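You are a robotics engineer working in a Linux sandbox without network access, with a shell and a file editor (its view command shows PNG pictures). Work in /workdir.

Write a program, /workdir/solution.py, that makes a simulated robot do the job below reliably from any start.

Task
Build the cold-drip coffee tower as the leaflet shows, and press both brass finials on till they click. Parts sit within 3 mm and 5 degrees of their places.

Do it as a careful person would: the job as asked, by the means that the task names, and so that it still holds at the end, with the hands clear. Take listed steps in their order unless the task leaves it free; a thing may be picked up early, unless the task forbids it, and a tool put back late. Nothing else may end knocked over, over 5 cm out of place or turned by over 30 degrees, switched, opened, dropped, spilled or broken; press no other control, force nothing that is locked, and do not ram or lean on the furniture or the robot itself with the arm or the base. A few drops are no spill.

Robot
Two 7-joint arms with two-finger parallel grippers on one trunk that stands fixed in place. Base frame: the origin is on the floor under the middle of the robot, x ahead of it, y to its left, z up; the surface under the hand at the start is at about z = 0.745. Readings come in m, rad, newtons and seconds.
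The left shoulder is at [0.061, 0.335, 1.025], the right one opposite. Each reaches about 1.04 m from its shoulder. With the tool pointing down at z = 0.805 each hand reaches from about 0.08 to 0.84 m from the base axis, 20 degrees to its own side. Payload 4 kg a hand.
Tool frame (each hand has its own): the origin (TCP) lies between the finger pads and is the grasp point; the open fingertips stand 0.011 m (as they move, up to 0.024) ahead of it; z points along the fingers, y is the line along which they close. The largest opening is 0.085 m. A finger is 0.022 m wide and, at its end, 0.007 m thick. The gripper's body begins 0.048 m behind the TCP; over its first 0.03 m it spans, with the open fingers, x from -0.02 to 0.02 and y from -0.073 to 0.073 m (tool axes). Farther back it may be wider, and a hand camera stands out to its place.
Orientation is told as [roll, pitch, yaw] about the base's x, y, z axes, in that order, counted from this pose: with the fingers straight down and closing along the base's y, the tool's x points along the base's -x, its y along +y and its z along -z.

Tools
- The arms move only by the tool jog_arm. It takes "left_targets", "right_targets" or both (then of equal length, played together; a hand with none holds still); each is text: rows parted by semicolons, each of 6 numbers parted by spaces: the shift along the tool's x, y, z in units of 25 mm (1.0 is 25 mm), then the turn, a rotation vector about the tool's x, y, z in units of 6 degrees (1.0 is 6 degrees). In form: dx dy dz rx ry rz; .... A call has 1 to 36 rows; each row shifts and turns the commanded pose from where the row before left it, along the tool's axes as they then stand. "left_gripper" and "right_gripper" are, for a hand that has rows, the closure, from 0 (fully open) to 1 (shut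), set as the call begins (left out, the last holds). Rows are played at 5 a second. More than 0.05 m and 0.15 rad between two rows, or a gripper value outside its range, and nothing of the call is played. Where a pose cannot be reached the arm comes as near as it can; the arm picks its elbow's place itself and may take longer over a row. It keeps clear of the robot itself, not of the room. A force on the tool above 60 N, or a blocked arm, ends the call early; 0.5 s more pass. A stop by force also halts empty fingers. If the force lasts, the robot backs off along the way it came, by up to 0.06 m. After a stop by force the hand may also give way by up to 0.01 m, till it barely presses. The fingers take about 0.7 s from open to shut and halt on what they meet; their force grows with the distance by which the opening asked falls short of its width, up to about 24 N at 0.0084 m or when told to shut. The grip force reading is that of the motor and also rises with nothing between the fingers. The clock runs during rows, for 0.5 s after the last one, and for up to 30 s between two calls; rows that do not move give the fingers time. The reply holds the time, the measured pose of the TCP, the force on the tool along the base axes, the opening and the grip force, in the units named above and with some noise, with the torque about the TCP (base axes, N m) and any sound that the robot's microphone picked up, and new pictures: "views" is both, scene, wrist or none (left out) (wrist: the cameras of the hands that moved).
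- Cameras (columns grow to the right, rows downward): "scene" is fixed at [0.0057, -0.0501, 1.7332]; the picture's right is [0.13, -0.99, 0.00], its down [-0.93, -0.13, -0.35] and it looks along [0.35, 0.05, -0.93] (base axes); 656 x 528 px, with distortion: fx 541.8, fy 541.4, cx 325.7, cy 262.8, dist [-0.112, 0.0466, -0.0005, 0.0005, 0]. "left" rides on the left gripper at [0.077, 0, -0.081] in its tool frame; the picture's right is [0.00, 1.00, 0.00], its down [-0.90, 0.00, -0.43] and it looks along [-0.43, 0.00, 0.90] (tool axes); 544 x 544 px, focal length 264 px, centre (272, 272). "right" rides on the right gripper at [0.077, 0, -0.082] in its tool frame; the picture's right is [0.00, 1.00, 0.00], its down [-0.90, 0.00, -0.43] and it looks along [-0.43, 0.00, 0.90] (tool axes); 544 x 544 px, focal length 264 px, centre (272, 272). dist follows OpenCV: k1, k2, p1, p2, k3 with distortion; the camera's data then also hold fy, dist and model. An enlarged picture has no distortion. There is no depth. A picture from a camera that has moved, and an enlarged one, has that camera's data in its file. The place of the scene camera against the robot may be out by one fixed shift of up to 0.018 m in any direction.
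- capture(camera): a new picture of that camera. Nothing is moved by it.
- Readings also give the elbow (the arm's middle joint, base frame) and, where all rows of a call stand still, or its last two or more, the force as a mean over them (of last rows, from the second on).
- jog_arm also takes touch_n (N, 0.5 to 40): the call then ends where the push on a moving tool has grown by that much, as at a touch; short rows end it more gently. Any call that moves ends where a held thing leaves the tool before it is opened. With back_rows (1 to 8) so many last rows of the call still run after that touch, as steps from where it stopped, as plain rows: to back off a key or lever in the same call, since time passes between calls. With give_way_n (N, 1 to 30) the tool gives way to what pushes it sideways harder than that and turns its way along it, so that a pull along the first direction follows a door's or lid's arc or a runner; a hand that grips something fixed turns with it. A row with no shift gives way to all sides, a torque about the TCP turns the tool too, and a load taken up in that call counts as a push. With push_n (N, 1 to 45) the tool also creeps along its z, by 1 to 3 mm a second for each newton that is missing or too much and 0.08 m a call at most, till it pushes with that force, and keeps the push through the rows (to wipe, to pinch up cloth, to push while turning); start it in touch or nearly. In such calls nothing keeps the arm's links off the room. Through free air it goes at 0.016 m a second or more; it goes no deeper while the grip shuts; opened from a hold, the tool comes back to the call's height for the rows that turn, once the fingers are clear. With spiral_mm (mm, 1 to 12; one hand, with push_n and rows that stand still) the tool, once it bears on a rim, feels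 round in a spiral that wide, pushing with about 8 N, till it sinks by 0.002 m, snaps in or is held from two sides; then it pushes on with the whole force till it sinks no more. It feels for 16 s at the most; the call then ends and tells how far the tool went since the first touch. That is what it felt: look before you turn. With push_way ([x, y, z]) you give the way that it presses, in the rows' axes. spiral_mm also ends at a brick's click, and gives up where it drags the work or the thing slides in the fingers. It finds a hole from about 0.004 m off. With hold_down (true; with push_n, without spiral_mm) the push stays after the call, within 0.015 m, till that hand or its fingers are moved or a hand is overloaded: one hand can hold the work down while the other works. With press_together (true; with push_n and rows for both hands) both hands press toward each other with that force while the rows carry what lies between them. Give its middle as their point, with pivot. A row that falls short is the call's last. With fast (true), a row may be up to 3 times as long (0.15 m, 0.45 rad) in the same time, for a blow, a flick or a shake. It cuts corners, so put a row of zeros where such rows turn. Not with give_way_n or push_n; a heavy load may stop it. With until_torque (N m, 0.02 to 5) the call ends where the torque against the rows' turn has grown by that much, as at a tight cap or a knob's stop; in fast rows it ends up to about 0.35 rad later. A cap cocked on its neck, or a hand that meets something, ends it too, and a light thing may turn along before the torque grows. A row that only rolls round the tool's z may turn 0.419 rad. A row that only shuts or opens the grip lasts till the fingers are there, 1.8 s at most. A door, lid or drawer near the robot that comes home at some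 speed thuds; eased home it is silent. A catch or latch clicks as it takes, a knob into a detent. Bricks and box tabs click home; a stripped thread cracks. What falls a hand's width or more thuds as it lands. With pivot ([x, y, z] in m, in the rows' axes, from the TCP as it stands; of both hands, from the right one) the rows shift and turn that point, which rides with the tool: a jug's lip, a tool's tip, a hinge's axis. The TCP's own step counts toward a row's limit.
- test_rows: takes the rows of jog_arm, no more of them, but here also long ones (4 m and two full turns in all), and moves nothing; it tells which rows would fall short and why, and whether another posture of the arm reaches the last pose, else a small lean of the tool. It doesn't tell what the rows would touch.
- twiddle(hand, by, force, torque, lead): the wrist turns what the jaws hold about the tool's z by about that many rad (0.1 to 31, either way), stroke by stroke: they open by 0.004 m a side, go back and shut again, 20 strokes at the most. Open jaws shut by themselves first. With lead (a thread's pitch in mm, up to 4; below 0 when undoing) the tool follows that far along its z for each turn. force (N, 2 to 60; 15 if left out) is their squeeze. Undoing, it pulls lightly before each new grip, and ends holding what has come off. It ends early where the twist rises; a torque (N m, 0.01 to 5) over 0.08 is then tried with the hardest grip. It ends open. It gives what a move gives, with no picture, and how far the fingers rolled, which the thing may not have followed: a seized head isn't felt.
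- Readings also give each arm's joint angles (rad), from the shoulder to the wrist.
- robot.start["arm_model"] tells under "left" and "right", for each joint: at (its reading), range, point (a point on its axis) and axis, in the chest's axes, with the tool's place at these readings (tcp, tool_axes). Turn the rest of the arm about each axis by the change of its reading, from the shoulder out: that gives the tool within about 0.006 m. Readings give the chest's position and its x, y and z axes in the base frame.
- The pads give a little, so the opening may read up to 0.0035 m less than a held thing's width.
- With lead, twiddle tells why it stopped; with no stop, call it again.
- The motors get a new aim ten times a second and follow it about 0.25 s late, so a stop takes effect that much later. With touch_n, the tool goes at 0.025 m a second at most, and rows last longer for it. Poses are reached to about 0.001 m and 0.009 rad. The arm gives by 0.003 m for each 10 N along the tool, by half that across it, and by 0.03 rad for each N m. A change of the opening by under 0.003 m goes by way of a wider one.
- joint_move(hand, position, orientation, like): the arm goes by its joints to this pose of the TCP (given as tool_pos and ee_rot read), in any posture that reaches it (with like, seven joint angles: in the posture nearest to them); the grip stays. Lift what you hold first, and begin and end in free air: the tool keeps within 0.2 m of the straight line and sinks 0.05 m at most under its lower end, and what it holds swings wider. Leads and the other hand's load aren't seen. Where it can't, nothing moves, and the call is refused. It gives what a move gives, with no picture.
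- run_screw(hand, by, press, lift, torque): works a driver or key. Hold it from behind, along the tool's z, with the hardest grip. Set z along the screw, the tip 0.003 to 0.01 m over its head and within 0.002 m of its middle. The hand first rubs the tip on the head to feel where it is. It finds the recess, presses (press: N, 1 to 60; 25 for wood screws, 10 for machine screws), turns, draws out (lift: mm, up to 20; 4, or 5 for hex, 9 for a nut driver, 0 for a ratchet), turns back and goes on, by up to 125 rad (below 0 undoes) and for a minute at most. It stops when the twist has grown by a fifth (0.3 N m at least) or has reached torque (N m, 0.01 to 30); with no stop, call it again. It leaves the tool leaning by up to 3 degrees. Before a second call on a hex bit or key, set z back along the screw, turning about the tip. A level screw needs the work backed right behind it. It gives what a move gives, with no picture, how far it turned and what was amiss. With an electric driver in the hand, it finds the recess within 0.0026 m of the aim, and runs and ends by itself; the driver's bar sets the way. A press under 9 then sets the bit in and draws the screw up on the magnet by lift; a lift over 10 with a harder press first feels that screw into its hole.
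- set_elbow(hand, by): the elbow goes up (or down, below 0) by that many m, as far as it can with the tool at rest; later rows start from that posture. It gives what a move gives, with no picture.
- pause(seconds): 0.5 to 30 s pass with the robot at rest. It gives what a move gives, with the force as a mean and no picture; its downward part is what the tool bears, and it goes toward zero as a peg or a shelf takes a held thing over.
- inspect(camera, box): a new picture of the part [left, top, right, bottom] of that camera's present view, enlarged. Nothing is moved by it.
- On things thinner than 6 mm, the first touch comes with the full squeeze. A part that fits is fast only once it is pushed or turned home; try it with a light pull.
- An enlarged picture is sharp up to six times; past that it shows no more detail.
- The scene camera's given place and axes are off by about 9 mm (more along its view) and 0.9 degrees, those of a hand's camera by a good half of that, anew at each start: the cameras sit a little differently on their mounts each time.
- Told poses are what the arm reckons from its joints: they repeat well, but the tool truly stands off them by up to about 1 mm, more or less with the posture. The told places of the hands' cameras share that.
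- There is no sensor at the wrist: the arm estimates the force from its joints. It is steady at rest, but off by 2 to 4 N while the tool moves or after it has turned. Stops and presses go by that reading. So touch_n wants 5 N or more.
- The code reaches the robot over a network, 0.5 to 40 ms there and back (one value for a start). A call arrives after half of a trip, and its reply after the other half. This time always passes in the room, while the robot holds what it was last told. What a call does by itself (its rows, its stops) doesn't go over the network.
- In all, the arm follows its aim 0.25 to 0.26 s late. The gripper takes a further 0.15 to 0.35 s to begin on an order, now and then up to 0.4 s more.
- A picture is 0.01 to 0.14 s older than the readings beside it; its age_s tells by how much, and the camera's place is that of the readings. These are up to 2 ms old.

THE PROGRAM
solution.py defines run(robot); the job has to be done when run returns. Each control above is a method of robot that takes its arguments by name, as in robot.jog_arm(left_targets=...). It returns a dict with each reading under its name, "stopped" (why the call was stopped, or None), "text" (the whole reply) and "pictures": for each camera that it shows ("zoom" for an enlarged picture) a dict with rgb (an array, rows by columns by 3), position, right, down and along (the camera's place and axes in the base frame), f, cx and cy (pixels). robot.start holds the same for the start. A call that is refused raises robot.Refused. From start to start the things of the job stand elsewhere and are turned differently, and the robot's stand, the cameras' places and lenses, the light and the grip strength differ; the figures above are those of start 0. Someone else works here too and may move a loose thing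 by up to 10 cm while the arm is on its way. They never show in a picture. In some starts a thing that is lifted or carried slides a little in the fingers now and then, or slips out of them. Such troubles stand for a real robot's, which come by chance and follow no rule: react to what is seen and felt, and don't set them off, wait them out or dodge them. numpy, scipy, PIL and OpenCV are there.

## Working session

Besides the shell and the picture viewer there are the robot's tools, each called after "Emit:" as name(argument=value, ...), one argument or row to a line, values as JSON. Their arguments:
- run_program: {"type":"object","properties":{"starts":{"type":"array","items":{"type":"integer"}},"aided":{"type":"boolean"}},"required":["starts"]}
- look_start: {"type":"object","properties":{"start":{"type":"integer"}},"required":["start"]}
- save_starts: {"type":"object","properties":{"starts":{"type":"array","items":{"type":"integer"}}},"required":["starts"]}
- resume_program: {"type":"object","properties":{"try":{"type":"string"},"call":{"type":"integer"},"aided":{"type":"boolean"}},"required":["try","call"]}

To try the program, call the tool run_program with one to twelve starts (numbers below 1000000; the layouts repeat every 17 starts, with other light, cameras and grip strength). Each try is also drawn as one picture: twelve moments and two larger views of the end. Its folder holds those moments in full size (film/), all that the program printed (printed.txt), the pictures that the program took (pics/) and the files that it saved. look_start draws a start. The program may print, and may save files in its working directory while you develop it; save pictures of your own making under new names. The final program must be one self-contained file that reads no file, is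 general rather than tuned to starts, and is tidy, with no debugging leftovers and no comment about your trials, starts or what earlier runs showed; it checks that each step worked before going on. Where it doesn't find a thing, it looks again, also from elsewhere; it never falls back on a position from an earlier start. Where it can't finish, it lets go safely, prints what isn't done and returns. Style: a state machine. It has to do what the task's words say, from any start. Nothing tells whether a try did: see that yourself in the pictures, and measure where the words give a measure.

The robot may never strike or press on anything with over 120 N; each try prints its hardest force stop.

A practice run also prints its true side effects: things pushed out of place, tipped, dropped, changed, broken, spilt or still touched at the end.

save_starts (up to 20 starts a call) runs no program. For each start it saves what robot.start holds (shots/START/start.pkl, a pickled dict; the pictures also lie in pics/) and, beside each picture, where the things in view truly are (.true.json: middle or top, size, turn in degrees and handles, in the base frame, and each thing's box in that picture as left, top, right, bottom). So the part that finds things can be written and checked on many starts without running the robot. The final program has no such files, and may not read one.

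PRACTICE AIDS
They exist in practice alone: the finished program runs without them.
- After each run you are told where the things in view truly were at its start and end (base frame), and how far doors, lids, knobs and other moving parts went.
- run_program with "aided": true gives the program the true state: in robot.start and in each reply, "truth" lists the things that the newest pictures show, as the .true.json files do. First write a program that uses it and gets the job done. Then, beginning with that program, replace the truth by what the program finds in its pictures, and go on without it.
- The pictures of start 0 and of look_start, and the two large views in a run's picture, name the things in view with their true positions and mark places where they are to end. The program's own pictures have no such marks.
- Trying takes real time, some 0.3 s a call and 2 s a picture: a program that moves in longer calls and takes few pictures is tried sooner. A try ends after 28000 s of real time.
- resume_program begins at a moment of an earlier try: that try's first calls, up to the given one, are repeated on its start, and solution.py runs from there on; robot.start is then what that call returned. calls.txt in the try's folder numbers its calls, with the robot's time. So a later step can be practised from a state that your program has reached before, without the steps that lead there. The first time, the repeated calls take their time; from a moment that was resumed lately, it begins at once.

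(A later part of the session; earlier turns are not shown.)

```bash
cd /workdir && cat src/e_detect.py src/f_world.py
```

```text
# ---------------------------------------------------------------- finding things

@functools.cache
def facets(kind):
    """Points spread over a kind's opaque faces, clear of their rims: places, normals times areas, colours."""
    spacing, faces = np.clip(kind.extent / 14, 0.002, 0.03), []
    for slab in kind.slabs:
        grid = [stations(low, high, spacing)[:, 0] for low, high in slab.spans[:2, :, None]]
        points = np.array([(x, y, slab.spans[2, 1]) for x, y in itertools.product(*grid)])
        faces.append((points, np.tile(UP * spacing ** 2, (len(points), 1)), [slab.colour] * len(points)))
    for lathe in kind.lathes:
        for a, b in zip(lathe.profile, lathe.profile[1:]) if lathe.colour != 'glass' else ():
            bands = stations(a, b, spacing)
            for radius, height in bands:
                points, outward = ring(lathe.at, radius, height, spacing)
                normals = ((b - a)[1] * outward - (b - a)[0] * UP) / len(bands) * 2 * np.pi * radius / len(points)
                under_glass = a[0] > b[0] and any(other.colour == 'glass' for other in kind.lathes)
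                faces.append((points, normals, ['grey' if under_glass else lathe.colour] * len(points)))
    points, normals, colours = (np.concatenate(column) for column in zip(*faces))
    keep = np.ones(len(points), bool)
    for x, y, height, radius in kind.holes:
        away = np.linalg.norm(points - (x, y, height), axis=1)
        colours = np.where((colours == 'brass') & (away < 0.004), 'bore', colours)
        keep &= (away > radius + 0.001) | (colours == 'bore')
    return points[keep], normals[keep], colours[keep]


def patches(kind, eye):
    """The facets that show from the eye (in the part's frame): places, apparent areas, colours."""
    points, normals, colours = facets(kind)
    rays = unit(eye - points)
    areas = (normals * rays).sum(1)
    seen = areas > 0.3 * np.linalg.norm(normals, axis=1)
    seen[seen] = ~blocked(kind.opaque, points[seen], eye)
    return points[seen], areas[seen], colours[seen]


# Ranges of lightness, red - green and green - blue against the board's colour, and how softly they end.
COLOURS = {'teal': ((-9, 9), (-9, -0.32), (-0.35, 0)), 'brass': ((-9, 9), (0.05, 0.3), (0.28, 9)),
           'walnut': ((-9, -0.15), (0.055, 0.3), (-0.17, 0.07)), 'maple': ((-9, 0), (0.05, 0.13), (0.08, 0.2)),
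           'beige': ((-9, 9), (-0.02, 0.02), (-0.04, 0.04)), 'black': ((-9, -0.45), (-0.18, -0.04), (-0.28, -0.1)),
           'grey': ((-9, 9), (-0.14, -0.05), (-0.26, -0.11)), 'bore': ((-9, -0.6), (0.32, 9), (-9, 9))}
SOFTNESS = (0.25, 0.045, 0.08)
DIRECTIONS, EDGE_MARKS, COLOUR_MARKS = 6, 40, 12


def likeness(values, colour):
    beyond = [np.maximum(low - channel, channel - high) / softness
              for channel, (low, high), softness in zip(np.moveaxis(values, -1, 0), COLOURS[colour], SOFTNESS)]
    return np.clip(1 - np.maximum.reduce(beyond), 0, 1).astype(np.float32)


def spread_out(layer, width):
    """Lets each value reach about this many pixels to all sides, fading."""
    widened = layer
    for reach, share in ((0.5, 1.0), (1.0, 0.75), (1.6, 0.35)):
        size = 2 * round(reach * width) + 1
        widened = np.maximum(widened, share * cv2.dilate(layer, cv2.getStructuringElement(cv2.MORPH_ELLIPSE, (size, size))))
    return widened


def sharp_edges(view):
    """For each direction of the normal, the strength (0 to 1) of the sharp edges in the view."""
    right, down = (cv2.Sobel(view.image, cv2.CV_32F, *order, scale=1 / 8) for order in ((1, 0), (0, 1)))
    normals = [(np.cos(angle), np.sin(angle)) for angle in np.arange(DIRECTIONS) * np.pi / DIRECTIONS]

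    def moved(layer, x, y):
        return cv2.warpAffine(layer, np.array([[1, 0, x], [0, 1, y]]), layer.shape[1::-1], borderMode=cv2.BORDER_REPLICATE)
    slopes = []
    for x, y in normals:
        slope = float(x) * right + float(y) * down
        slopes.append(np.linalg.norm(slope + moved(slope, -2 * y, 2 * x) + moved(slope, 2 * y, -2 * x), axis=2) / 3)
    steepest, layers = np.max(slopes, 0), []
    for slope, (x, y) in zip(slopes, normals):
        crest = (slope >= moved(slope, x, y)) & (slope >= moved(slope, -x, -y)) & (slope > 0.85 * steepest)
        excess = np.maximum(slope - np.minimum(moved(slope, 3 * x, 3 * y), moved(slope, -3 * x, -3 * y)) - view.noise, 0)
        layers.append((crest * excess / (excess + 1.5 * view.noise + 0.003)).astype(np.float32))
    return layers


class Clues:
    """A view laid out for quick look-up: what speaks for an edge of each direction and for each colour.

    What the known things account for speaks neither for nor against anything.
    """

    def __init__(self, view, blur, known=()):
        self.view = view
        shown, unexplained = view.free.copy(), np.ones_like(view.free)
        for thing in known:
            if thing.kind.round or thing.kind is LEAFLET:
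                cv2.fillConvexPoly(shown, cv2.convexHull(view.project(place(thing.pose, thing.kind.skin)).clip(-3e3, 3e3).astype(np.int32)), 0)
        if known:
            column, row = np.rint(view.edges(known, inverse(view.pose), 0.0015, ())[1]).astype(int).T
            unexplained[row, column] = 0
        unexplained = cv2.erode(shown & unexplained, np.ones((7, 7), np.uint8))
        edges = [layer * unexplained for layer in sharp_edges(view)]
        self.unrest = cv2.integral((np.max(edges, 0) > 0.4).astype(np.uint8))
        width = blur * view.f / max(view.pose[2, 3] - 0.76, 0.1)
        layers = [np.dstack([(spread_out(layer, width) - 0.3) * unexplained, unexplained]) for layer in edges]
        for colour in COLOURS:
            alike = shown * likeness(view.image - view.lens.tint, colour)
            layers.append(np.dstack([(spread_out(alike, width / 2) - 0.7) * shown, shown]))
        self.stack = np.vstack([(100 * layer).astype(np.int8) for layer in layers])

    def restless(self, point, radius):
        """The length of the unexplained edges within a radius of the point."""
        seen = place(inverse(self.view.pose), point)
        scale = self.view.f / seen[2]
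        (left, top), (right, bottom) = np.clip(self.view.pixels(seen) + np.array([[-1], [1]]) * radius * scale,
                                               0, self.view.free.shape[::-1]).astype(int)
        table = self.unrest
        return (table[bottom, right] - table[top, right] - table[bottom, left] + table[top, left]) / scale


def evenly(weights, count):
    return np.searchsorted(np.cumsum(weights), (np.arange(count) + 0.5) / count * np.sum(weights))


@functools.cache
def sketches(kind):
    """Edge marks, their directions, colour marks and their layers, about the middle, for views every 10 degrees off the axis."""
    rows, count = [], EDGE_MARKS * (1 if kind.round else 3)
    for angle in np.radians(np.arange(0, 181, 10)).clip(0.03, np.pi - 0.03) if kind.round else [0.0]:
        ray = np.array([np.sin(angle), 0, np.cos(angle)])
        eye = kind.middle + ray * (0.38 if kind.round else 5.0)
        points, directions = outline(kind, eye, kind.extent / 40)
        marks = evenly(np.linalg.norm(np.cross(directions, ray), axis=1) ** 2 + 1e-6, count)
        spots, areas, colours = patches(kind, eye)
        if not len(spots):
            spots, areas, colours = facets(kind)[0], np.ones(len(facets(kind)[0])), facets(kind)[2]
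        shares = {colour: areas[colours == colour].sum() for colour in set(colours)}
        picks = evenly(areas / np.array([shares[colour] for colour in colours]) ** 0.6, COLOUR_MARKS)
        rows.append((np.vstack([points[marks], spots[picks]]) - kind.middle, directions[marks],
                     [DIRECTIONS + list(COLOURS).index(colour) for colour in colours[picks]]))
    return [np.array(column) for column in zip(*rows)]


def scan(kind, turns, middles, clues):
    """Scores for the kind with each of the turns (axes) and its middle at each of the points."""
    totals = np.zeros((2, len(middles), len(turns)))
    for clue in clues:
        view, (height, _) = clue.view, clue.view.free.shape
        camera, frames, which = inverse(view.pose), turns, np.zeros(len(turns), int)
        ray = unit(view.pose[:3, 3] - middles.mean(0))
        if kind.round:
            axis = turns[:, :, 2]
            side = unit(np.cross(axis, ray + 1e-6))
            frames = np.stack([np.cross(side, axis), side, axis], 2)
            which = np.rint(np.arccos(np.clip(axis @ ray, -1, 1)) / (10 * DEG)).astype(int)
        marks, directions, colours = (column[which] for column in sketches(kind))
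        frames = (camera[:3, :3] @ frames).transpose(0, 2, 1)
        marks, directions, centres = marks @ frames, directions @ frames, place(camera, middles)
        sight = marks[:, :directions.shape[1]] + centres.mean(0)
        run = directions[..., :2] - sight[..., :2] * directions[..., 2:] / sight[..., 2:]
        layers = np.hstack([np.rint(np.arctan2(run[..., 0], -run[..., 1]) * DIRECTIONS / np.pi) % DIRECTIONS, colours])
        x, y, z = centres.T.astype(np.float32)[:, :, None] + marks.reshape(-1, 3).T.astype(np.float32)[:, None]
        z = np.float32(view.f) / np.maximum(z, 0.02)
        x, y = x * z + np.float32(view.centre[0]), y * z + np.float32(view.centre[1])
        x[(y < 0) | (y > height - 1)] = -9
        values = cv2.remap(clue.stack, x, y + (height * layers.ravel()).astype(np.float32), None, cv2.INTER_NEAREST)
        weights = np.r_[np.full(directions.shape[1], 0.65 / directions.shape[1]), np.full(COLOUR_MARKS, 0.35 / COLOUR_MARKS)]
        sums = values.reshape(-1, 2 * len(weights)).astype(np.float32) @ np.kron(weights[:, None], np.eye(2)).astype(np.float32)
        totals += sums.T.reshape(totals.shape)
    return totals[0] / (totals[1] + 50)


def posed(kind, middle, axes):
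    return frame(middle - axes @ kind.middle, axes)


def rest_turns(kind, tilt):
    """The turns at which a kind can rest with this tilt, close enough for a scan, and the height of its middle."""
    tipped = turn((0, tilt * DEG, 0))
    count = 1 if kind.round and tilt in (0, 180) else int(np.clip(kind.extent / 0.0015, 12, 60))
    turns = [turn(UP * angle) @ tipped for angle in np.arange(count) / count * np.pi * (2 if kind.round else 1)]
    return np.array(turns), -((kind.skin - kind.middle) @ tipped[2]).min()


def best_views(point, views, count):
    """Of the views that show the point: the nearest, and those that differ most from the ones chosen."""
    rest = [view for view in views if place(inverse(view.pose), point)[2] > 0 and view.shows(view.project(point))]
    chosen = []

    def worth(view):
        ray = view.pose[:3, 3] - point
        novelty = min([angle_between(ray, other.pose[:3, 3] - point) for other in chosen] + [0.5])
        return (novelty + 0.15) * np.sqrt(view.f) / np.linalg.norm(ray)
    while rest and len(chosen) < count:
        chosen.append(max(rest, key=worth))
        rest.remove(chosen[-1])
    return chosen


def refit(thing, views, blockers, shift, swing, reaches):
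    """Moves the thing onto its edges in the views; shift and swing say how freely, along and about x, y and z."""
    middle, axes = thing.middle(), thing.pose[:3, :3]

    def pose(values):
        return posed(thing.kind, middle + values[:3], turn(values[3:]) @ axes)
    values, _ = fit(thing.kind, views, lambda values, view: inverse(view.pose) @ pose(values),
                    np.r_[np.broadcast_to(shift, 3), np.broadcast_to(swing, 3)], reaches, blockers)
    thing.pose = pose(values)


@dataclass
class Verdict:
    """How well the views bear out a thing: the shares of its edges and colours that show, and the edge length in view."""
    edges: float
    colours: float
    length: float
    exposure: float

    @property
    def merit(self):
        """Above zero if the thing is borne out."""
        return self.edges - 0.36 - 0.2 * (1 - self.colours) - 0.4 * max(0.0, 0.6 - self.colours) - max(0.0, 0.4 - self.exposure)


def judge(thing, views, blockers, tolerance=0.0006):
    kind, spacing = thing.kind, np.clip(thing.kind.radius / 12, 0.001, 0.004)
    found, whole, tally = [np.zeros(0)], 1e-9, {}
    for view in views:
        relative = inverse(view.pose) @ thing.pose
        eye = inverse(relative)[:3, 3]
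        _, pixels, normals = view.edges(kind, relative, spacing, blockers)
        whole += len(outline(kind, eye, spacing)[0])
        if len(pixels):
            width = max(1.0, tolerance * view.f / np.linalg.norm(eye - kind.middle))
            offsets, strengths = view.crossings(pixels, normals, int(2 * width) + 3)
            found.append((strengths * np.exp(-0.5 * (offsets / width) ** 2)).max(1))
        points, areas, colours = patches(kind, eye)
        points = place(thing.pose, points)
        pixels = view.project(points)
        seen = view.shows(pixels)
        seen[seen] = ~blocked(blockers, points[seen], view.pose[:3, 3])
        for colour in set(colours[seen]):
            these = seen & (colours == colour)
            column, row = np.rint(pixels[these]).astype(int).T
            alike = likeness(view.image[row, column] - view.lens.tint, colour)
            tally[colour] = tally.get(colour, 0) + np.array([alike @ areas[these], areas[these].sum()])
    found = np.concatenate(found)
    hits, areas = np.array([*tally.values(), (0.5e-6, 1e-6)]).T
    return Verdict(found.sum() / max(len(found), 1), hits / areas @ areas ** 0.4 / (areas ** 0.4).sum(),
                   len(found) * spacing / max(len(views), 1), len(found) / whole)


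# ---------------------------------------------------------------- the work place and ways through it

TRUNK = [box((-0.25, 0.19), (-0.47, 0.47), (0.5, 0.77)), drum(0.11, 0.7, 1.75, -0.09, 0.0),
         box((-0.25, 0.06), (-0.2, 0.2), (1.55, 1.9))]
ROOM = [box((-0.21, 0.62), (-0.67, 0.67), (-0.1, 0.0)), box((-1, 1), (-1.0, -0.64), (-1, 2)),
        box((0.58, 1.0), (-1, 1), (-1, 2))]
LINK_MARGIN, BODY_MARGIN, LOAD_MARGIN, WAY_MARGIN = 0.025, 0.005, 0.008, 0.012


class World:
    """What is known of the table: the board, the foot, and all things (these two and the leaflet among them)."""

    def __init__(self, board, foot, leaflet):
        self.board, self.foot, self.leaflet = self.things = [board, foot, leaflet]

    def solids(self, without=()):
        room = [solid.moved(self.board.pose) for solid in ROOM]
        return room + [solid for thing in self.things if thing not in without for solid in thing.solids()]

    def opaque(self, without=()):
        return [solid for thing in self.things if thing not in without for solid in thing.opaque()]

    def parts(self, built):
        return [thing for thing in self.things[3:] if thing.built == built]

    def ceiling(self):
        """The height that no loose part reaches, wherever it may be."""
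        return self.board.pose[2, 3] + 0.165


class Pilot:
    """Finds and drives clear ways for one arm, with or without a part in its hand."""

    def __init__(self, arm, other):
        self.arm, self.other, self.world = arm, other, None
        self.load, self.hold = None, None
        self.trail = []

    def obstacles(self, without=()):
        return self.world.solids((self.load, *without)) + self.other.solids() + TRUNK

    def spheres(self):
        spheres = hand_spheres(self.arm.opening, BODY_MARGIN)
        if self.load is None:
            return spheres
        skin = place(self.hold, self.load.kind.skin)
        return np.vstack([spheres, np.column_stack([skin, np.full(len(skin), LOAD_MARGIN)])])

    def slack(self, joints, ways, solids):
        """How freely the arm passes each pose of the ways (steps, rows): 1 is ample, under 0 is too tight."""
        chain = self.arm.chain
        postures, reserves = chain.follow(joints, ways)
        room = clearance(solids, chain.links(postures.reshape(-1, 7)), chain.LINK_RADII, 0.15).reshape(reserves.shape)
        column = drum(0.06, 0.7, self.arm.shoulder[2] + 0.05, *self.arm.shoulder[:2])
        own = np.min([column.distance(ways[..., :3, 3] - back * ways[..., :3, 2]) for back in (0, 0.1, 0.2, 0.31)], 0)
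        return np.min([reserves / 0.45, (room - LINK_MARGIN) / 0.1, (own - 0.1) / 0.1, np.ones_like(own)], 0)

    def slack_from_home(self, stations, solids):
        """For rows of poses that are passed in turn: the least slack when the arm comes from home."""
        stations = np.asarray(stations)
        if not len(stations):
            return np.zeros(0)
        lead = np.stack([between(self.arm.home, pose, np.arange(1, 11) / 10) for pose in stations[:, 0]], 1)
        joints = self.arm.chain.follow(np.tile(HOME_JOINTS, (len(stations), 1)), lead)[0][-1]
        return self.slack(joints, stations.transpose(1, 0, 2, 3), solids).min(0)

    def route_slack(self, routes, solids):
        """The least slack on each route from here on; a tight spot at the very start does not count."""
        ways = [subdivide(self.arm.aim, [self.arm.aim, *route], 0.035, 0.14) for route in routes]
        steps = np.arange(max(map(len, ways)))
        ways = np.stack([way[np.minimum(steps, len(way) - 1)] for way in ways], 1)
        slack = self.slack(np.tile(self.arm.joints, (len(routes), 1)), ways, solids)
        allowance = np.maximum(0, 0.1 - slack[0]) * (steps < 8)[:, None]
        return (slack + allowance).min(0)

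    def routes(self, goal):
        start, home = self.arm.aim, self.arm.home
        top = max(start[2, 3], goal[2, 3])

        def raised(pose, height):
            return shifted(pose, UP * max(0.0, height - pose[2, 3]))

        def backed(pose, height):
            return raised(shifted(pose, -0.07 * pose[:3, 2]), height)
        routes = [[goal]]
        for height, (leave, enter) in itertools.product(top + np.array([0, 0.06, 0.14, 0.25]),
                                                        itertools.product((raised, backed), repeat=2)):
            first, last = leave(start, height), enter(goal, height)
            routes += [[first, last, goal], [first, raised(home, height), last, goal]]
            if leave is enter:
                routes.append([first, frame((first[:3, 3] + last[:3, 3]) / 2, home[:3, :3]), last, goal])
        if goal is home and len(self.trail) < 20:
            routes.append(self.trail[::-1] + [home])
        return routes

    def find_route(self, goal, then=()):
        """The best clear route to the goal after which the poses in then are still in reach, or None."""
        solids, spheres, start = self.obstacles(), self.spheres(), self.arm.aim

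        def room(poses):
            return clearance(solids, carried(poses, spheres), spheres[:, 3], 0.04)

        def skimming(poses):
            """An empty hand keeps over the loose parts where it can, as one of them may have been moved."""
            lowest = (carried(poses, spheres)[..., 2] - spheres[:, 3]).min(1)
            under = np.maximum(self.world.ceiling() - lowest[1:], 0) * (self.load is None)
            return under @ np.linalg.norm(np.diff(poses[:, :2, 3], axis=0), axis=1)
        least = min(WAY_MARGIN, room(np.array([start, goal])).min() - 0.002)
        ways = sorted(((subdivide(start, route, 0.02, 0.1), route) for route in self.routes(goal)),
                      key=lambda pair: len(pair[0]))
        options = []
        for first in range(0, len(ways), 6):
            gaps = [(room(way), way, route) for way, route in ways[first:first + 6]]
            clear = [(len(way) + 150 * (0.04 - g).sum() + 5000 * skimming(way), route) for g, way, route in gaps if g.min() >= least]
            slacks = self.route_slack([[*route, *then] for _, route in clear], solids) if clear else []
            options += [(cost + 60 * (1 - slack), route) for (cost, route), slack in zip(clear, slacks) if slack > 0]
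            if options and min(cost for cost, _ in options) < len(ways[min(first + 6, len(ways) - 1)][0]) + 30:
                break
        options.sort(key=lambda option: option[0])
        return next((route for _, route in options[:5] if self.arm.reaches([*route, *then])), None)

    def drive(self, route, then=()):
        """Follows the route in short stretches; False as soon as the real posture makes the rest too tight."""
        way, solids = list(subdivide(self.arm.aim, route, 0.035, 0.12)), self.obstacles()
        self.trail += [self.arm.aim, *route[:-1]]
        while way:
            slack = self.route_slack([[*way, *then]], solids)[0]
            if slack < -0.1:
                return False
            count = 30 if slack > 0.8 else 6
            stretch, way = way[:count], way[count:]
            if not self.arm.play(stretch + ([] if way else stretch[-1:] * 2)):
                raise Setback(f'the {self.arm.name} arm was stopped on its way: {self.arm.stopped}')
        return True

    def travel(self, goal, then=(), by_home=True):
        """Goes to the goal, if need be by way of the home posture; False if there is no way."""
        for _ in range(3):
            route = self.find_route(goal, then)
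            if route is not None and self.drive(route, then):
                return True
            if route is None:
                if not by_home or self.at_home():
                    break
                self.go_home()
        return False

    def at_home(self):
        return np.abs(self.arm.joints - HOME_JOINTS).max() < 0.15

    def go_home(self):
        if not self.at_home() and not self.travel(self.arm.home, by_home=False):
            self.escape()
        if not self.at_home():
            self.arm.unwind()
        self.trail = []

    def escape(self):
        """Gets into free air where no route leads home: by the clearest short way up, feeling ahead."""
        solids, spheres, start = self.obstacles(), self.spheres(), self.arm.aim
        rise = UP * np.clip(1.22 - start[2, 3], 0.05, 0.45)
        routes = [[aside, shifted(aside, rise + share * (self.arm.home[:3, 3] - start[:3, 3]) * (1, 1, 0))]
                  for back, share in itertools.product((0, 0.05, 0.12), (0, 0.4, 0.8)) for aside in [shifted(start, -back * start[:3, 2])]]
        rooms = [clearance(solids, carried(subdivide(start, route, 0.01, 0.1), spheres), spheres[:, 3], 0.03) for route in routes]
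        worth = [room[3:].min() + room.mean() + 0.02 * min(slack, 0.3) for room, slack in zip(rooms, self.route_slack(routes, solids))]
        self.arm.move(routes[np.argmax(worth)], step=0.01, touch_n=12)
```

```bash
cd /workdir && cat src/g_search.py src/h_grasps.py
```

```text
# ---------------------------------------------------------------- searching the table

TABLE_HEIGHT = 0.745
TILE, CELL = 0.042, 0.006


def grid(x, y, step):
    """Points that fill the two ranges, at no height yet."""
    return np.array([(a, b, 0.0) for a in np.arange(x[0], x[1] + 1e-6, step) for b in np.arange(y[0], y[1] + 1e-6, step)])


def peaks(kind, finds, count, apart):
    """Things at the best of the finds (score, middle, axes) that lie apart from each other."""
    things = []
    for _, middle, axes in sorted(finds, key=lambda find: -find[0]):
        if len(things) < count and all(np.linalg.norm(middle - thing.middle()) > apart or
                                       angle_between(axes[:, 2], thing.pose[:3, 2]) > 0.6 for thing in things):
            things.append(Thing(kind, posed(kind, middle, axes)))
    return things


def find_fixture(kind, turns, middles, views, clues):
    """The best match of a large thing that stands on a known level and turns about the vertical alone."""
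    scores = np.vstack([scan(kind, turns, part, clues) for part in np.array_split(middles, len(middles) // 400 + 1)])
    things = peaks(kind, zip(scores.max(1), middles, turns[scores.argmax(1)]), 5, 0.025)
    for thing in things:
        refit(thing, views, (), (0.02, 0.02, 0.002), (0.002, 0.002, 0.15), (0.008, 0.005, 0.003, 0.002))
    verdicts = [judge(thing, views, (), 0.003) for thing in things]
    return max(zip(things, verdicts), key=lambda pair: pair[1].edges + 0.3 * pair[1].colours)


def find_fixtures(views):
    """A world that holds the foot, the board under it and the leaflet."""
    clues = [Clues(view, 0.01) for view in views]
    yaws = np.array([turn(UP * angle * DEG) for angle in range(-32, 33, 4)])
    middles = grid((0.3, 0.85), (-0.35, 0.35), 0.008) + UP * (TABLE_HEIGHT + 0.012) + FOOT.middle
    foot, on_foot = find_fixture(FOOT, yaws, middles, views, clues)
    board = Thing(BOARD, foot.pose @ frame((-0.06, 0, -0.012)))
    refit(board, views, foot.opaque(), (0.02, 0.02, 0.001), (0.001, 0.001, 0.05), (0.008, 0.005, 0.003, 0.002))
    middles = grid((0.1, 0.5), (-0.55, 0.55), 0.01) + (*foot.pose[:2, 3], TABLE_HEIGHT + 0.1485 * np.sin(LEAFLET_SLOPE))
    leaflet, on_leaflet = find_fixture(LEAFLET, yaws @ turn((0, -LEAFLET_SLOPE, 0)), middles, views, clues)
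    if min(on_foot.merit, on_leaflet.merit) < 0:
        raise Setback('the foot and the leaflet are not both in sight')
    return World(board, foot, leaflet)


def calibrate(lens, views, world):
    """Finds how the camera sits on its mount from its views of the foot; gives the foot's pose as they show it."""
    level = frame((*world.foot.pose[:2, 3], TABLE_HEIGHT + 0.012), turn(UP * turn_of(world.foot.pose[:3, :3])))
    values, support = fit(FOOT, views, lambda values, view: inverse(view.told @ nudge(values)) @ level @ nudge(values[6:]),
                          [0.004] * 3 + [0.008] * 3 + [0.01, 0.01, 0.002, 1e-4, 1e-4, 0.03],
                          (0.012, 0.008, 0.005, 0.003, 0.002, 0.001, 0.0005, 0.0005))
    lens.seat = nudge(values)
    points = place(world.board.pose, grid((-0.14, 0.14), (-0.34, 0.34), 0.01) + UP * 0.012)
    shown = [(view, np.rint(pixels[view.shows(pixels)]).astype(int)) for view in views for pixels in [view.project(points)]]
    lens.tint = np.median(np.vstack([view.image[pixels[:, 1], pixels[:, 0]] for view, pixels in shown]), 0)
    return level @ nudge(values[6:]), support


def anchor(view, things, blockers=(), reaches=(0.003, 0.002, 0.001, 0.0006), spread=(0.0012,) * 3 + (0.003,) * 3):
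    """Takes up the arm's small error at this posture, so that the things stand in the view where they are known to."""
    camera = view.pose
    about = frame(camera[:3, 3])

    def drift(values):
        return about @ nudge(values) @ inverse(about)
    values, support = fit(things, [view], lambda values, _: inverse(drift(values) @ camera), spread, reaches, blockers)
    view.drift = drift(values) @ view.drift
    return support


def ground(world, points):
    """The height of the table, the board or the foot under each point."""
    heights = np.full(len(points), world.board.pose[2, 3])
    for thing in (world.board, world.foot):
        spans = thing.kind.slabs[0].spans
        inside = (np.abs(place(inverse(thing.pose), points)[:, :2]) < spans[:2, 1]).all(1)
        heights[inside] = thing.pose[2, 3] + spans[2, 1]
    return heights


def candidates(world, kind, tiles, clues, count):
    """The likeliest poses at which a part of this kind rests in one of the tiles."""
    cells, finds = grid(*[((CELL - TILE) / 2, (TILE - CELL) / 2)] * 2, CELL), []
    for tilt in RESTS[kind]:
        turns, height = rest_turns(kind, tilt)
        for tile in tiles:
            middles = tile + cells
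            middles[:, 2] = ground(world, middles) + height
            views = best_views(middles.mean(0), list(clues), 4)
            unrest = sorted(clues[view].restless(middles.mean(0), kind.extent + TILE / 2) for view in views)
            if unrest and unrest[len(unrest) // 2] > 4 * kind.extent:
                scores = scan(kind, turns, middles, [clues[view] for view in views])
                cell, which = np.unravel_index(scores.argmax(), scores.shape)
                finds.append((scores.max(), middles[cell], turns[which]))
    return peaks(kind, finds, count, 0.02)


def overlap(thing, solids):
    """How deep the thing would stand in the solids."""
    kind = thing.kind
    points = place(thing.pose, np.vstack([kind.middle + share * (kind.skin - kind.middle) for share in (1, 0.6, 0.2)]))
    return -clearance(solids, points[None], np.zeros(len(points)))[0]


def settle(world, thing, views, instead=None):
    """Fits a loose thing to the views; gives its merit there, less a charge for reaching into other things."""
    views, blockers = best_views(thing.middle(), views, 5), world.opaque([thing, instead])
    refit(thing, views, blockers, 0.005, 0.12, (0.004, 0.002, 0.001, 0.0007))
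    depth = overlap(thing, world.solids([thing, instead]))
    return judge(thing, views, blockers, 0.0008).merit - 25 * max(depth - 0.002, 0)


def polish(world, thing, views):
    """The same; a thing that seems to reach into another is also tried leaning on it."""
    solids = world.solids([thing])
    tries = [(settle(world, thing, views), thing)]
    if overlap(thing, solids) > 0.002:
        for heading in np.arange(8) * np.pi / 4:
            lean = min(0.3, 0.009 / thing.kind.extent)
            axes = turn(lean * np.array([np.cos(heading), np.sin(heading), 0])) @ thing.pose[:3, :3]
            leaning = Thing(thing.kind, posed(thing.kind, thing.middle() + UP * 0.006, axes))
            if overlap(leaning, solids) < 0.004:
                tries.append((settle(world, leaning, views, thing), leaning))
    merit, best = max(tries, key=lambda pair: pair[0])
    thing.pose = best.pose
    return merit


def search(world, kinds, views, tiles):
    """Looks in the tiles for one thing of each of the kinds; gives the set that the views bear out best."""
    clues, offers = {view: Clues(view, 0.004, world.things) for view in views}, {}
    for kind in dict.fromkeys(kinds):
        things = candidates(world, kind, tiles, clues, 4 + 4 * kinds.count(kind))
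        offers[kind] = [(merit, thing) for thing in things for merit in [settle(world, thing, views)] if merit > 0]
    choices = [(0.0, [])]
    for kind in kinds:
        choices += [(total + 0.1 + merit, things + [thing]) for total, things in choices for merit, thing in offers[kind]
                    if all(max(overlap(thing, other.solids()), overlap(other, thing.solids())) < 0.005 for other in things)]
        choices = sorted(choices, key=lambda choice: -choice[0])[:12]
    return choices[0][1]


def aligned(kind, pose, like):
    """The same pose of a part, told by those of its equivalent axes that are nearest to like."""
    axes = pose[:3, :3]
    if kind.round:
        return frame(pose[:3, 3], swung(like[:3, :3], axes[:, 2]))
    halves = [np.diag(signs) for signs in ((1, 1, 1), (-1, -1, 1), (1, -1, -1), (-1, 1, -1))]
    return posed(kind, place(pose, kind.middle), max((axes @ half for half in halves), key=lambda a: np.trace(a.T @ like[:3, :3])))


def offset(kind, pose, other):
    """How far a part's middle lies from where it would be at the other pose, and by what angle it is turned."""
    pose = aligned(kind, pose, other)
    return place(pose, kind.middle) - place(other, kind.middle), gap(pose, other)[1]


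def stock_level(world, thing):
    """The height at which the board's pegs, supports or stand hold the thing, or None if they do not hold it."""
    for kind, at in STOCK:
        home = place(world.board.pose, at)
        if kind is thing.kind and np.linalg.norm(thing.pose[:3, 3] - home) < 0.008 and thing.pose[2, 2] > 0.99:
            return home[2]
    return None


def rest(world, thing):
    """Sets a thing that is close to a resting pose exactly into it; False if it leans on something."""
    kind, axis, level = thing.kind, thing.pose[:3, 2], stock_level(world, thing)
    tilt = angle_between(axis, UP)
    nearest = min(RESTS[kind], key=lambda rest: abs(rest * DEG - tilt)) * DEG if level is None else 0.0
    if level is None and abs(nearest - tilt) > max(3 * DEG, 0.0035 / kind.extent):
        return False
    upright = np.sin(nearest) * unit(axis * (1, 1, 0)) + np.cos(nearest) * UP
    thing.pose = posed(kind, thing.middle(), swung(thing.pose[:3, :3], upright))
    skin = place(thing.pose, kind.skin)
    lift = (ground(world, skin) - skin[:, 2]).max() if level is None else level - thing.pose[2, 3]
    if abs(lift) < 0.005 or level is not None:
        thing.pose = shifted(thing.pose, UP * lift)
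    return True


def pinpoint(world, thing, views):
    """Fits a thing as far as its rest leaves it free; gives the verdict on it."""
    blockers, steady = world.opaque([thing]), rest(world, thing)
    refit(thing, views, blockers, (0.004, 0.004, 0.0002 if steady else 0.002), (0.001, 0.001, 0.1) if steady else 0.05,
          (0.003, 0.002, 0.001, 0.0006))
    return judge(thing, views, blockers, 0.0008)


def identify(world, thing, views):
    """Tries every way in which the thing may rest at its place, and keeps the best; gives its merit."""
    rivals = []
    if stock_level(world, thing) is None:
        clues = {view: Clues(view, 0.003, [other for other in world.things if other is not thing]) for view in views}
        tiles = grid((-TILE / 2, TILE / 2), (-TILE / 2, TILE / 2), TILE) + thing.middle()
        rivals = [(settle(world, rival, views, thing) - 0.01, rival) for rival in candidates(world, thing.kind, tiles, clues, 6)]
        rivals = [(merit, rival) for merit, rival in rivals if merit > 0]
    best = max([(settle(world, thing, views), thing)] + rivals, key=lambda pair: pair[0])[1]
    thing.pose = aligned(thing.kind, best.pose, thing.pose)
    return polish(world, thing, views) if stock_level(world, thing) is None else pinpoint(world, thing, views).merit


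def stays(world, thing, views):
    """Whether a loose thing is still where it was; one that the views hardly show is taken to be."""
    before = thing.pose
    verdict = pinpoint(world, thing, best_views(thing.middle(), views, 4))
    if verdict.exposure < 0.45 or verdict.merit < 0:
        thing.pose = before
    return verdict.exposure < 0.45 or verdict.merit > -0.06


def misfit(world, thing, views):
    """How far a built part is from its place, as a share of what is allowed, and the pose at which it shows."""
    views, blockers, tries = best_views(thing.middle(), views, 4), world.opaque([thing]), []
    for raised in (0, 0.005, 0.012):
        trial = Thing(thing.kind, shifted(thing.pose, UP * raised))
        refit(trial, views, blockers, (0.002, 0.002, 0.002), 0.04, (0.002, 0.0012, 0.0008, 0.0005))
        tries.append((judge(trial, views, blockers).merit + (0 if raised else 0.04), trial))
    merit, trial = max(tries, key=lambda pair: pair[0])
    shift, angle = offset(thing.kind, trial.pose, thing.pose)
    share = max(np.linalg.norm(shift[:2]) / 0.003, shift[2] / 0.003, angle / max(4 * DEG, 0.002 / thing.kind.extent))
    return (share if merit > -0.05 else np.inf), trial.pose


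# ---------------------------------------------------------------- grasps

@dataclass
class Waist:
    """Where a kind is gripped (mm): its width there, the stretch that is so wide, and the best height and lean."""
    width: float
    low: float
    high: float
    best: float
    lean: float


WAISTS = {CARAFE: Waist(60, 20, 66, 48, 55), DARK_PILLAR: Waist(24, 30, 125, 85, 55), PALE_PILLAR: Waist(24, 25, 100, 65, 55),
          SHELF: Waist(56, 0, 10, 5, 15), BREWER: Waist(52, 34, 74, 52, 45), SPREADER: Waist(14, 9, 22, 16, 30),
          FINIAL: Waist(22, 0, 20, 11, 30), TANK: Waist(60, 36, 119, 70, 60), LID: Waist(60, 7, 19, 13, 30),
          VALVE: Waist(18, 96, 112, 104, 45)}
GAPE, STANDOFF, HOVER, FINGER_MARGIN = 0.016, 0.06, 0.025, 0.0012


@dataclass(eq=False)
class Grasp:
    """The tool's pose in the part's frame; grasps of one attitude (lean, camera above) differ by a shift alone."""
    tool: np.ndarray
    attitude: tuple = ()
    cost: float = 0.0


@functools.cache
def grasps_of(kind):
    """Lists of the kind's grasps, one for each attitude; lists and grasps run from the best on."""
    waist = WAISTS[kind]
    width, span = waist.width / 1000, waist.high - waist.low
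    tip, body = fingertip(width), hand_spheres(width, 0.003)
    body = body[body[:, 3] > 0]
    line = np.arange(waist.low + 0.25, waist.high, 0.5)
    heights = np.arange(waist.low - 4, waist.high + 5, 2) if span < 25 else np.linspace(waist.low + 12, waist.high - 12, 5)
    families = []
    for lean, above in itertools.product(range(0, 181, 15), (True, False)):
        axes, family = tool_axes(np.pi / 2, lean * DEG, above), []
        for depth, height in itertools.product((0.002, 0.006, 0.011, 0.017), heights):
            tool = frame(UP * height / 1000 + (depth - tip) * axes[:, 2], axes)
            across, _, ahead = place(inverse(tool), np.outer(line / 1000, UP)).T
            touched = line[(np.abs(across) < 0.0095) & (ahead < tip - 0.0015) & (ahead > tip - 0.035)]
            if len(touched) >= 10 and clearance(kind.solids, carried(tool[None], body), body[:, 3])[0] > 0:
                cost = (abs(lean - waist.lean) / 30 + (0 if above else 1.5) + abs(touched.mean() - waist.best) / 25 +
                        4 * max(0, 1 - len(touched) / 2 / min(span, 22)) + (0.017 - depth) * (120 if span >= 25 else 40))
                family.append(Grasp(tool, (lean, above), cost))
        families.append(sorted(family, key=lambda grasp: grasp.cost))
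    return sorted(filter(None, families), key=lambda family: family[0].cost)


def gape(kind):
    return WAISTS[kind].width / 1000 + GAPE


def standoff(tool):
    return shifted(tool, -STANDOFF * tool[:3, 2])


@dataclass(eq=False)
class Berth:
    """A pose of a part, and how far it has to rise from there to come free."""
    pose: np.ndarray
    depth: float


class Site:
    """A berth at which one hand takes or leaves a part: finds how the hand can stand there for a grasp."""

    def __init__(self, pilot, thing, berth):
        self.pilot, self.thing, self.berth = pilot, thing, berth
        pose, self.lift = berth.pose, berth.depth + HOVER
        turns = np.arange(0, 360, 15 if thing.kind.round else 180) * DEG
        if abs(pose[2, 2]) < 0.8 and thing.kind.round:
            turns = np.arctan2(pose[2, 1], pose[2, 0]) + np.array([-100, -90, -80, 80, 90, 100]) * DEG
        self.turned = np.array([pose @ frame(axes=turn(UP * angle)) for angle in turns])
        middle = place(pose, UP * thing.kind.height / 2)
        self.all = pilot.world.solids([thing]) + TRUNK + pilot.other.solids(HOME_JOINTS)
        self.solids = [solid for solid in self.all if solid.distance(middle) < 0.4]
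        self.own = [solid.moved(pose) for solid in thing.kind.solids]
        self.opened = hand_spheres(gape(thing.kind), BODY_MARGIN)
        self.shut = hand_spheres(gape(thing.kind) - GAPE, BODY_MARGIN)
        self.eases = {}

    def ease(self, grasp):
        """The turns of the part about its axis at which the arm has slack with this attitude, and their costs."""
        if grasp.attitude not in self.eases:
            tools = self.turned @ grasp.tool
            sound = (np.abs(tools[:, 2, 1]) < 0.4) & (tools[:, 2, 2] < 0.3)
            stations = [[shifted(tool, UP * self.lift), tool, standoff(tool)] for tool in tools[sound]]
            slack = self.pilot.slack_from_home(stations, self.all)
            across = -self.pilot.arm.side * (tools[sound, 1, 3] - 0.12 * tools[sound, 1, 2])
            costs = 3 * (1 - slack) ** 2 + 3 * np.abs(tools[sound, 2, 1]) + 15 * np.maximum(across - 0.08, 0)
            self.eases[grasp.attitude] = self.turned[sound][slack > 0.03], costs[slack > 0.03]
        return self.eases[grasp.attitude]

    def finger_room(self, family):
        """For each grasp of a family: the most room that the fingertips have at any turn."""
        tools = (self.ease(family[0])[0] @ np.array([grasp.tool for grasp in family])[:, None]).reshape(-1, 4, 4)
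        tips = self.shut[self.shut[:, 2] == self.shut[:, 2].max()]
        return clearance(self.solids, carried(tools, tips), tips[:, 3], 0.015).reshape(len(family), -1).max(1)

    def options(self, grasp):
        """Costs and tool poses of the clear ways to stand with this grasp, the best first."""
        turned, costs = self.ease(grasp)
        tools, room = turned @ grasp.tool, np.full(len(costs), 0.015)
        checks = [(self.shut, self.solids, 0, 0)]
        checks += [(self.opened, self.solids + self.own, back, 0) for back in (0, 0.015, 0.035, STANDOFF)]
        checks += [(self.shut, self.solids, 0, up) for up in np.arange(0.02, self.lift + 0.01, 0.02)]
        for spheres, solids, back, up in checks:
            poses = tools.copy()
            poses[:, :3, 3] += UP * up - back * poses[:, :3, 2]
            room = np.minimum(room, clearance(solids, carried(poses, spheres), spheres[:, 3], 0.015))
            clear = room > FINGER_MARGIN
            tools, room, costs = tools[clear], room[clear], costs[clear]
        body = self.opened[self.opened[:, 3] > 0]
        costs = costs + 0.003 / room + 0.02 / np.maximum(clearance(self.solids, carried(tools, body), body[:, 3], 0.04), 0.004)
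        return [(costs[i], tools[i]) for i in np.argsort(costs)]


@dataclass
class Transfer:
    """How one hand takes a part and where it leaves it, with the tool's poses at both berths."""
    cost: float
    hand: Pilot
    thing: Thing
    grasp: Grasp
    source: Berth
    goal: Berth
    take: np.ndarray
    leave: np.ndarray


def best_transfer(source, goal, limit=np.inf, barred=()):
    """The cheapest grasp that suits both sites and costs less than the limit, or None."""
    best = None
    for family in grasps_of(source.thing.kind):
        least = family[0].cost + 1.4
        for site in (source, goal):
            least += site.ease(family[0])[1].min(initial=np.inf) if least < limit else 0
        if least >= limit or (source.pilot, source.thing, family[0].attitude) in barred:
            continue
        rooms = np.array([source.finger_room(family), goal.finger_room(family)])
        merit = np.array([grasp.cost for grasp in family]) + (0.003 / np.maximum(rooms, 1e-6)).sum(0)
        for grasp in [family[i] for i in np.argsort(merit) if rooms[:, i].min() > FINGER_MARGIN][:4]:
            takes = source.options(grasp) if least - family[0].cost + grasp.cost < limit else []
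            leaves = takes and goal.options(grasp)
            if leaves and grasp.cost + takes[0][0] + leaves[0][0] < limit:
                limit = grasp.cost + takes[0][0] + leaves[0][0]
                best = Transfer(limit, source.pilot, source.thing, grasp, source.berth, goal.berth, takes[0][1], leaves[0][1])
    return best


def cheapest_transfer(pairs, limit=np.inf, barred=()):
    best = None
    for source, goal in pairs:
        best = best_transfer(source, goal, best.cost if best else limit, barred) or best
    return best


def free_spots(world, thing, side, count):
    """Level places on one side of the table with much room round them, where the thing can be put down."""
    points = place(world.board.pose, grid((-0.1, 0.22), sorted((side * 0.2, side * 0.54)), 0.02))
    points[:, 2] = ground(world, points)
    rim = ring((0, 0), thing.kind.extent + 0.015, 0, 0.02)[0]
    points = points[np.all([ground(world, points + offset) == points[:, 2] for offset in rim], 0)]
    others = [solid for solid in world.solids([thing]) if solid.distance(world.board.pose[:3, 3]) > 0]
    room = clearance(others, points[:, None] + UP * np.array([[0.03], [0.1]]), np.zeros(2), 0.2)
    worth, spots = room - 0.2 * np.linalg.norm(points[:, :2] - (0.45, side * 0.42), axis=1), []
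    for index in np.argsort(-worth):
        if len(spots) < count and room[index] > thing.kind.extent + 0.015 and all(np.linalg.norm(points[index] - spot) > 0.1 for spot in spots):
            spots.append(points[index])
    return spots


def detour(hands, thing, source, goal, barred):
    """A transfer that puts the thing down in such a way that it can be taken to its goal from there, or None."""
    world, kind = hands[0].world, thing.kind
    sources = [Site(hand, thing, source) for hand in hands]
    for hand in sorted(hands, key=lambda hand: np.linalg.norm(hand.arm.home[:3, 3] - thing.middle())):
        final, best, limit = Site(hand, thing, goal), None, np.inf
        for spot, tilt in itertools.product(free_spots(world, thing, hand.arm.side, 2), STEADY_RESTS[kind]):
            turns, height = rest_turns(kind, tilt)
            for axes in turns[::max(1, len(turns) // 8)]:
                berth = Berth(posed(kind, spot + UP * height, axes), 0.005)
                site = Site(hand, thing, berth)
                onward = best_transfer(site, final, limit - 2)
                first = onward and cheapest_transfer([(start, site if start.pilot is hand else Site(start.pilot, thing, berth))
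                                                      for start in sources], limit - onward.cost, barred)
                if first:
                    best, limit = first, first.cost + onward.cost
        if best:
            return best
    return None
```

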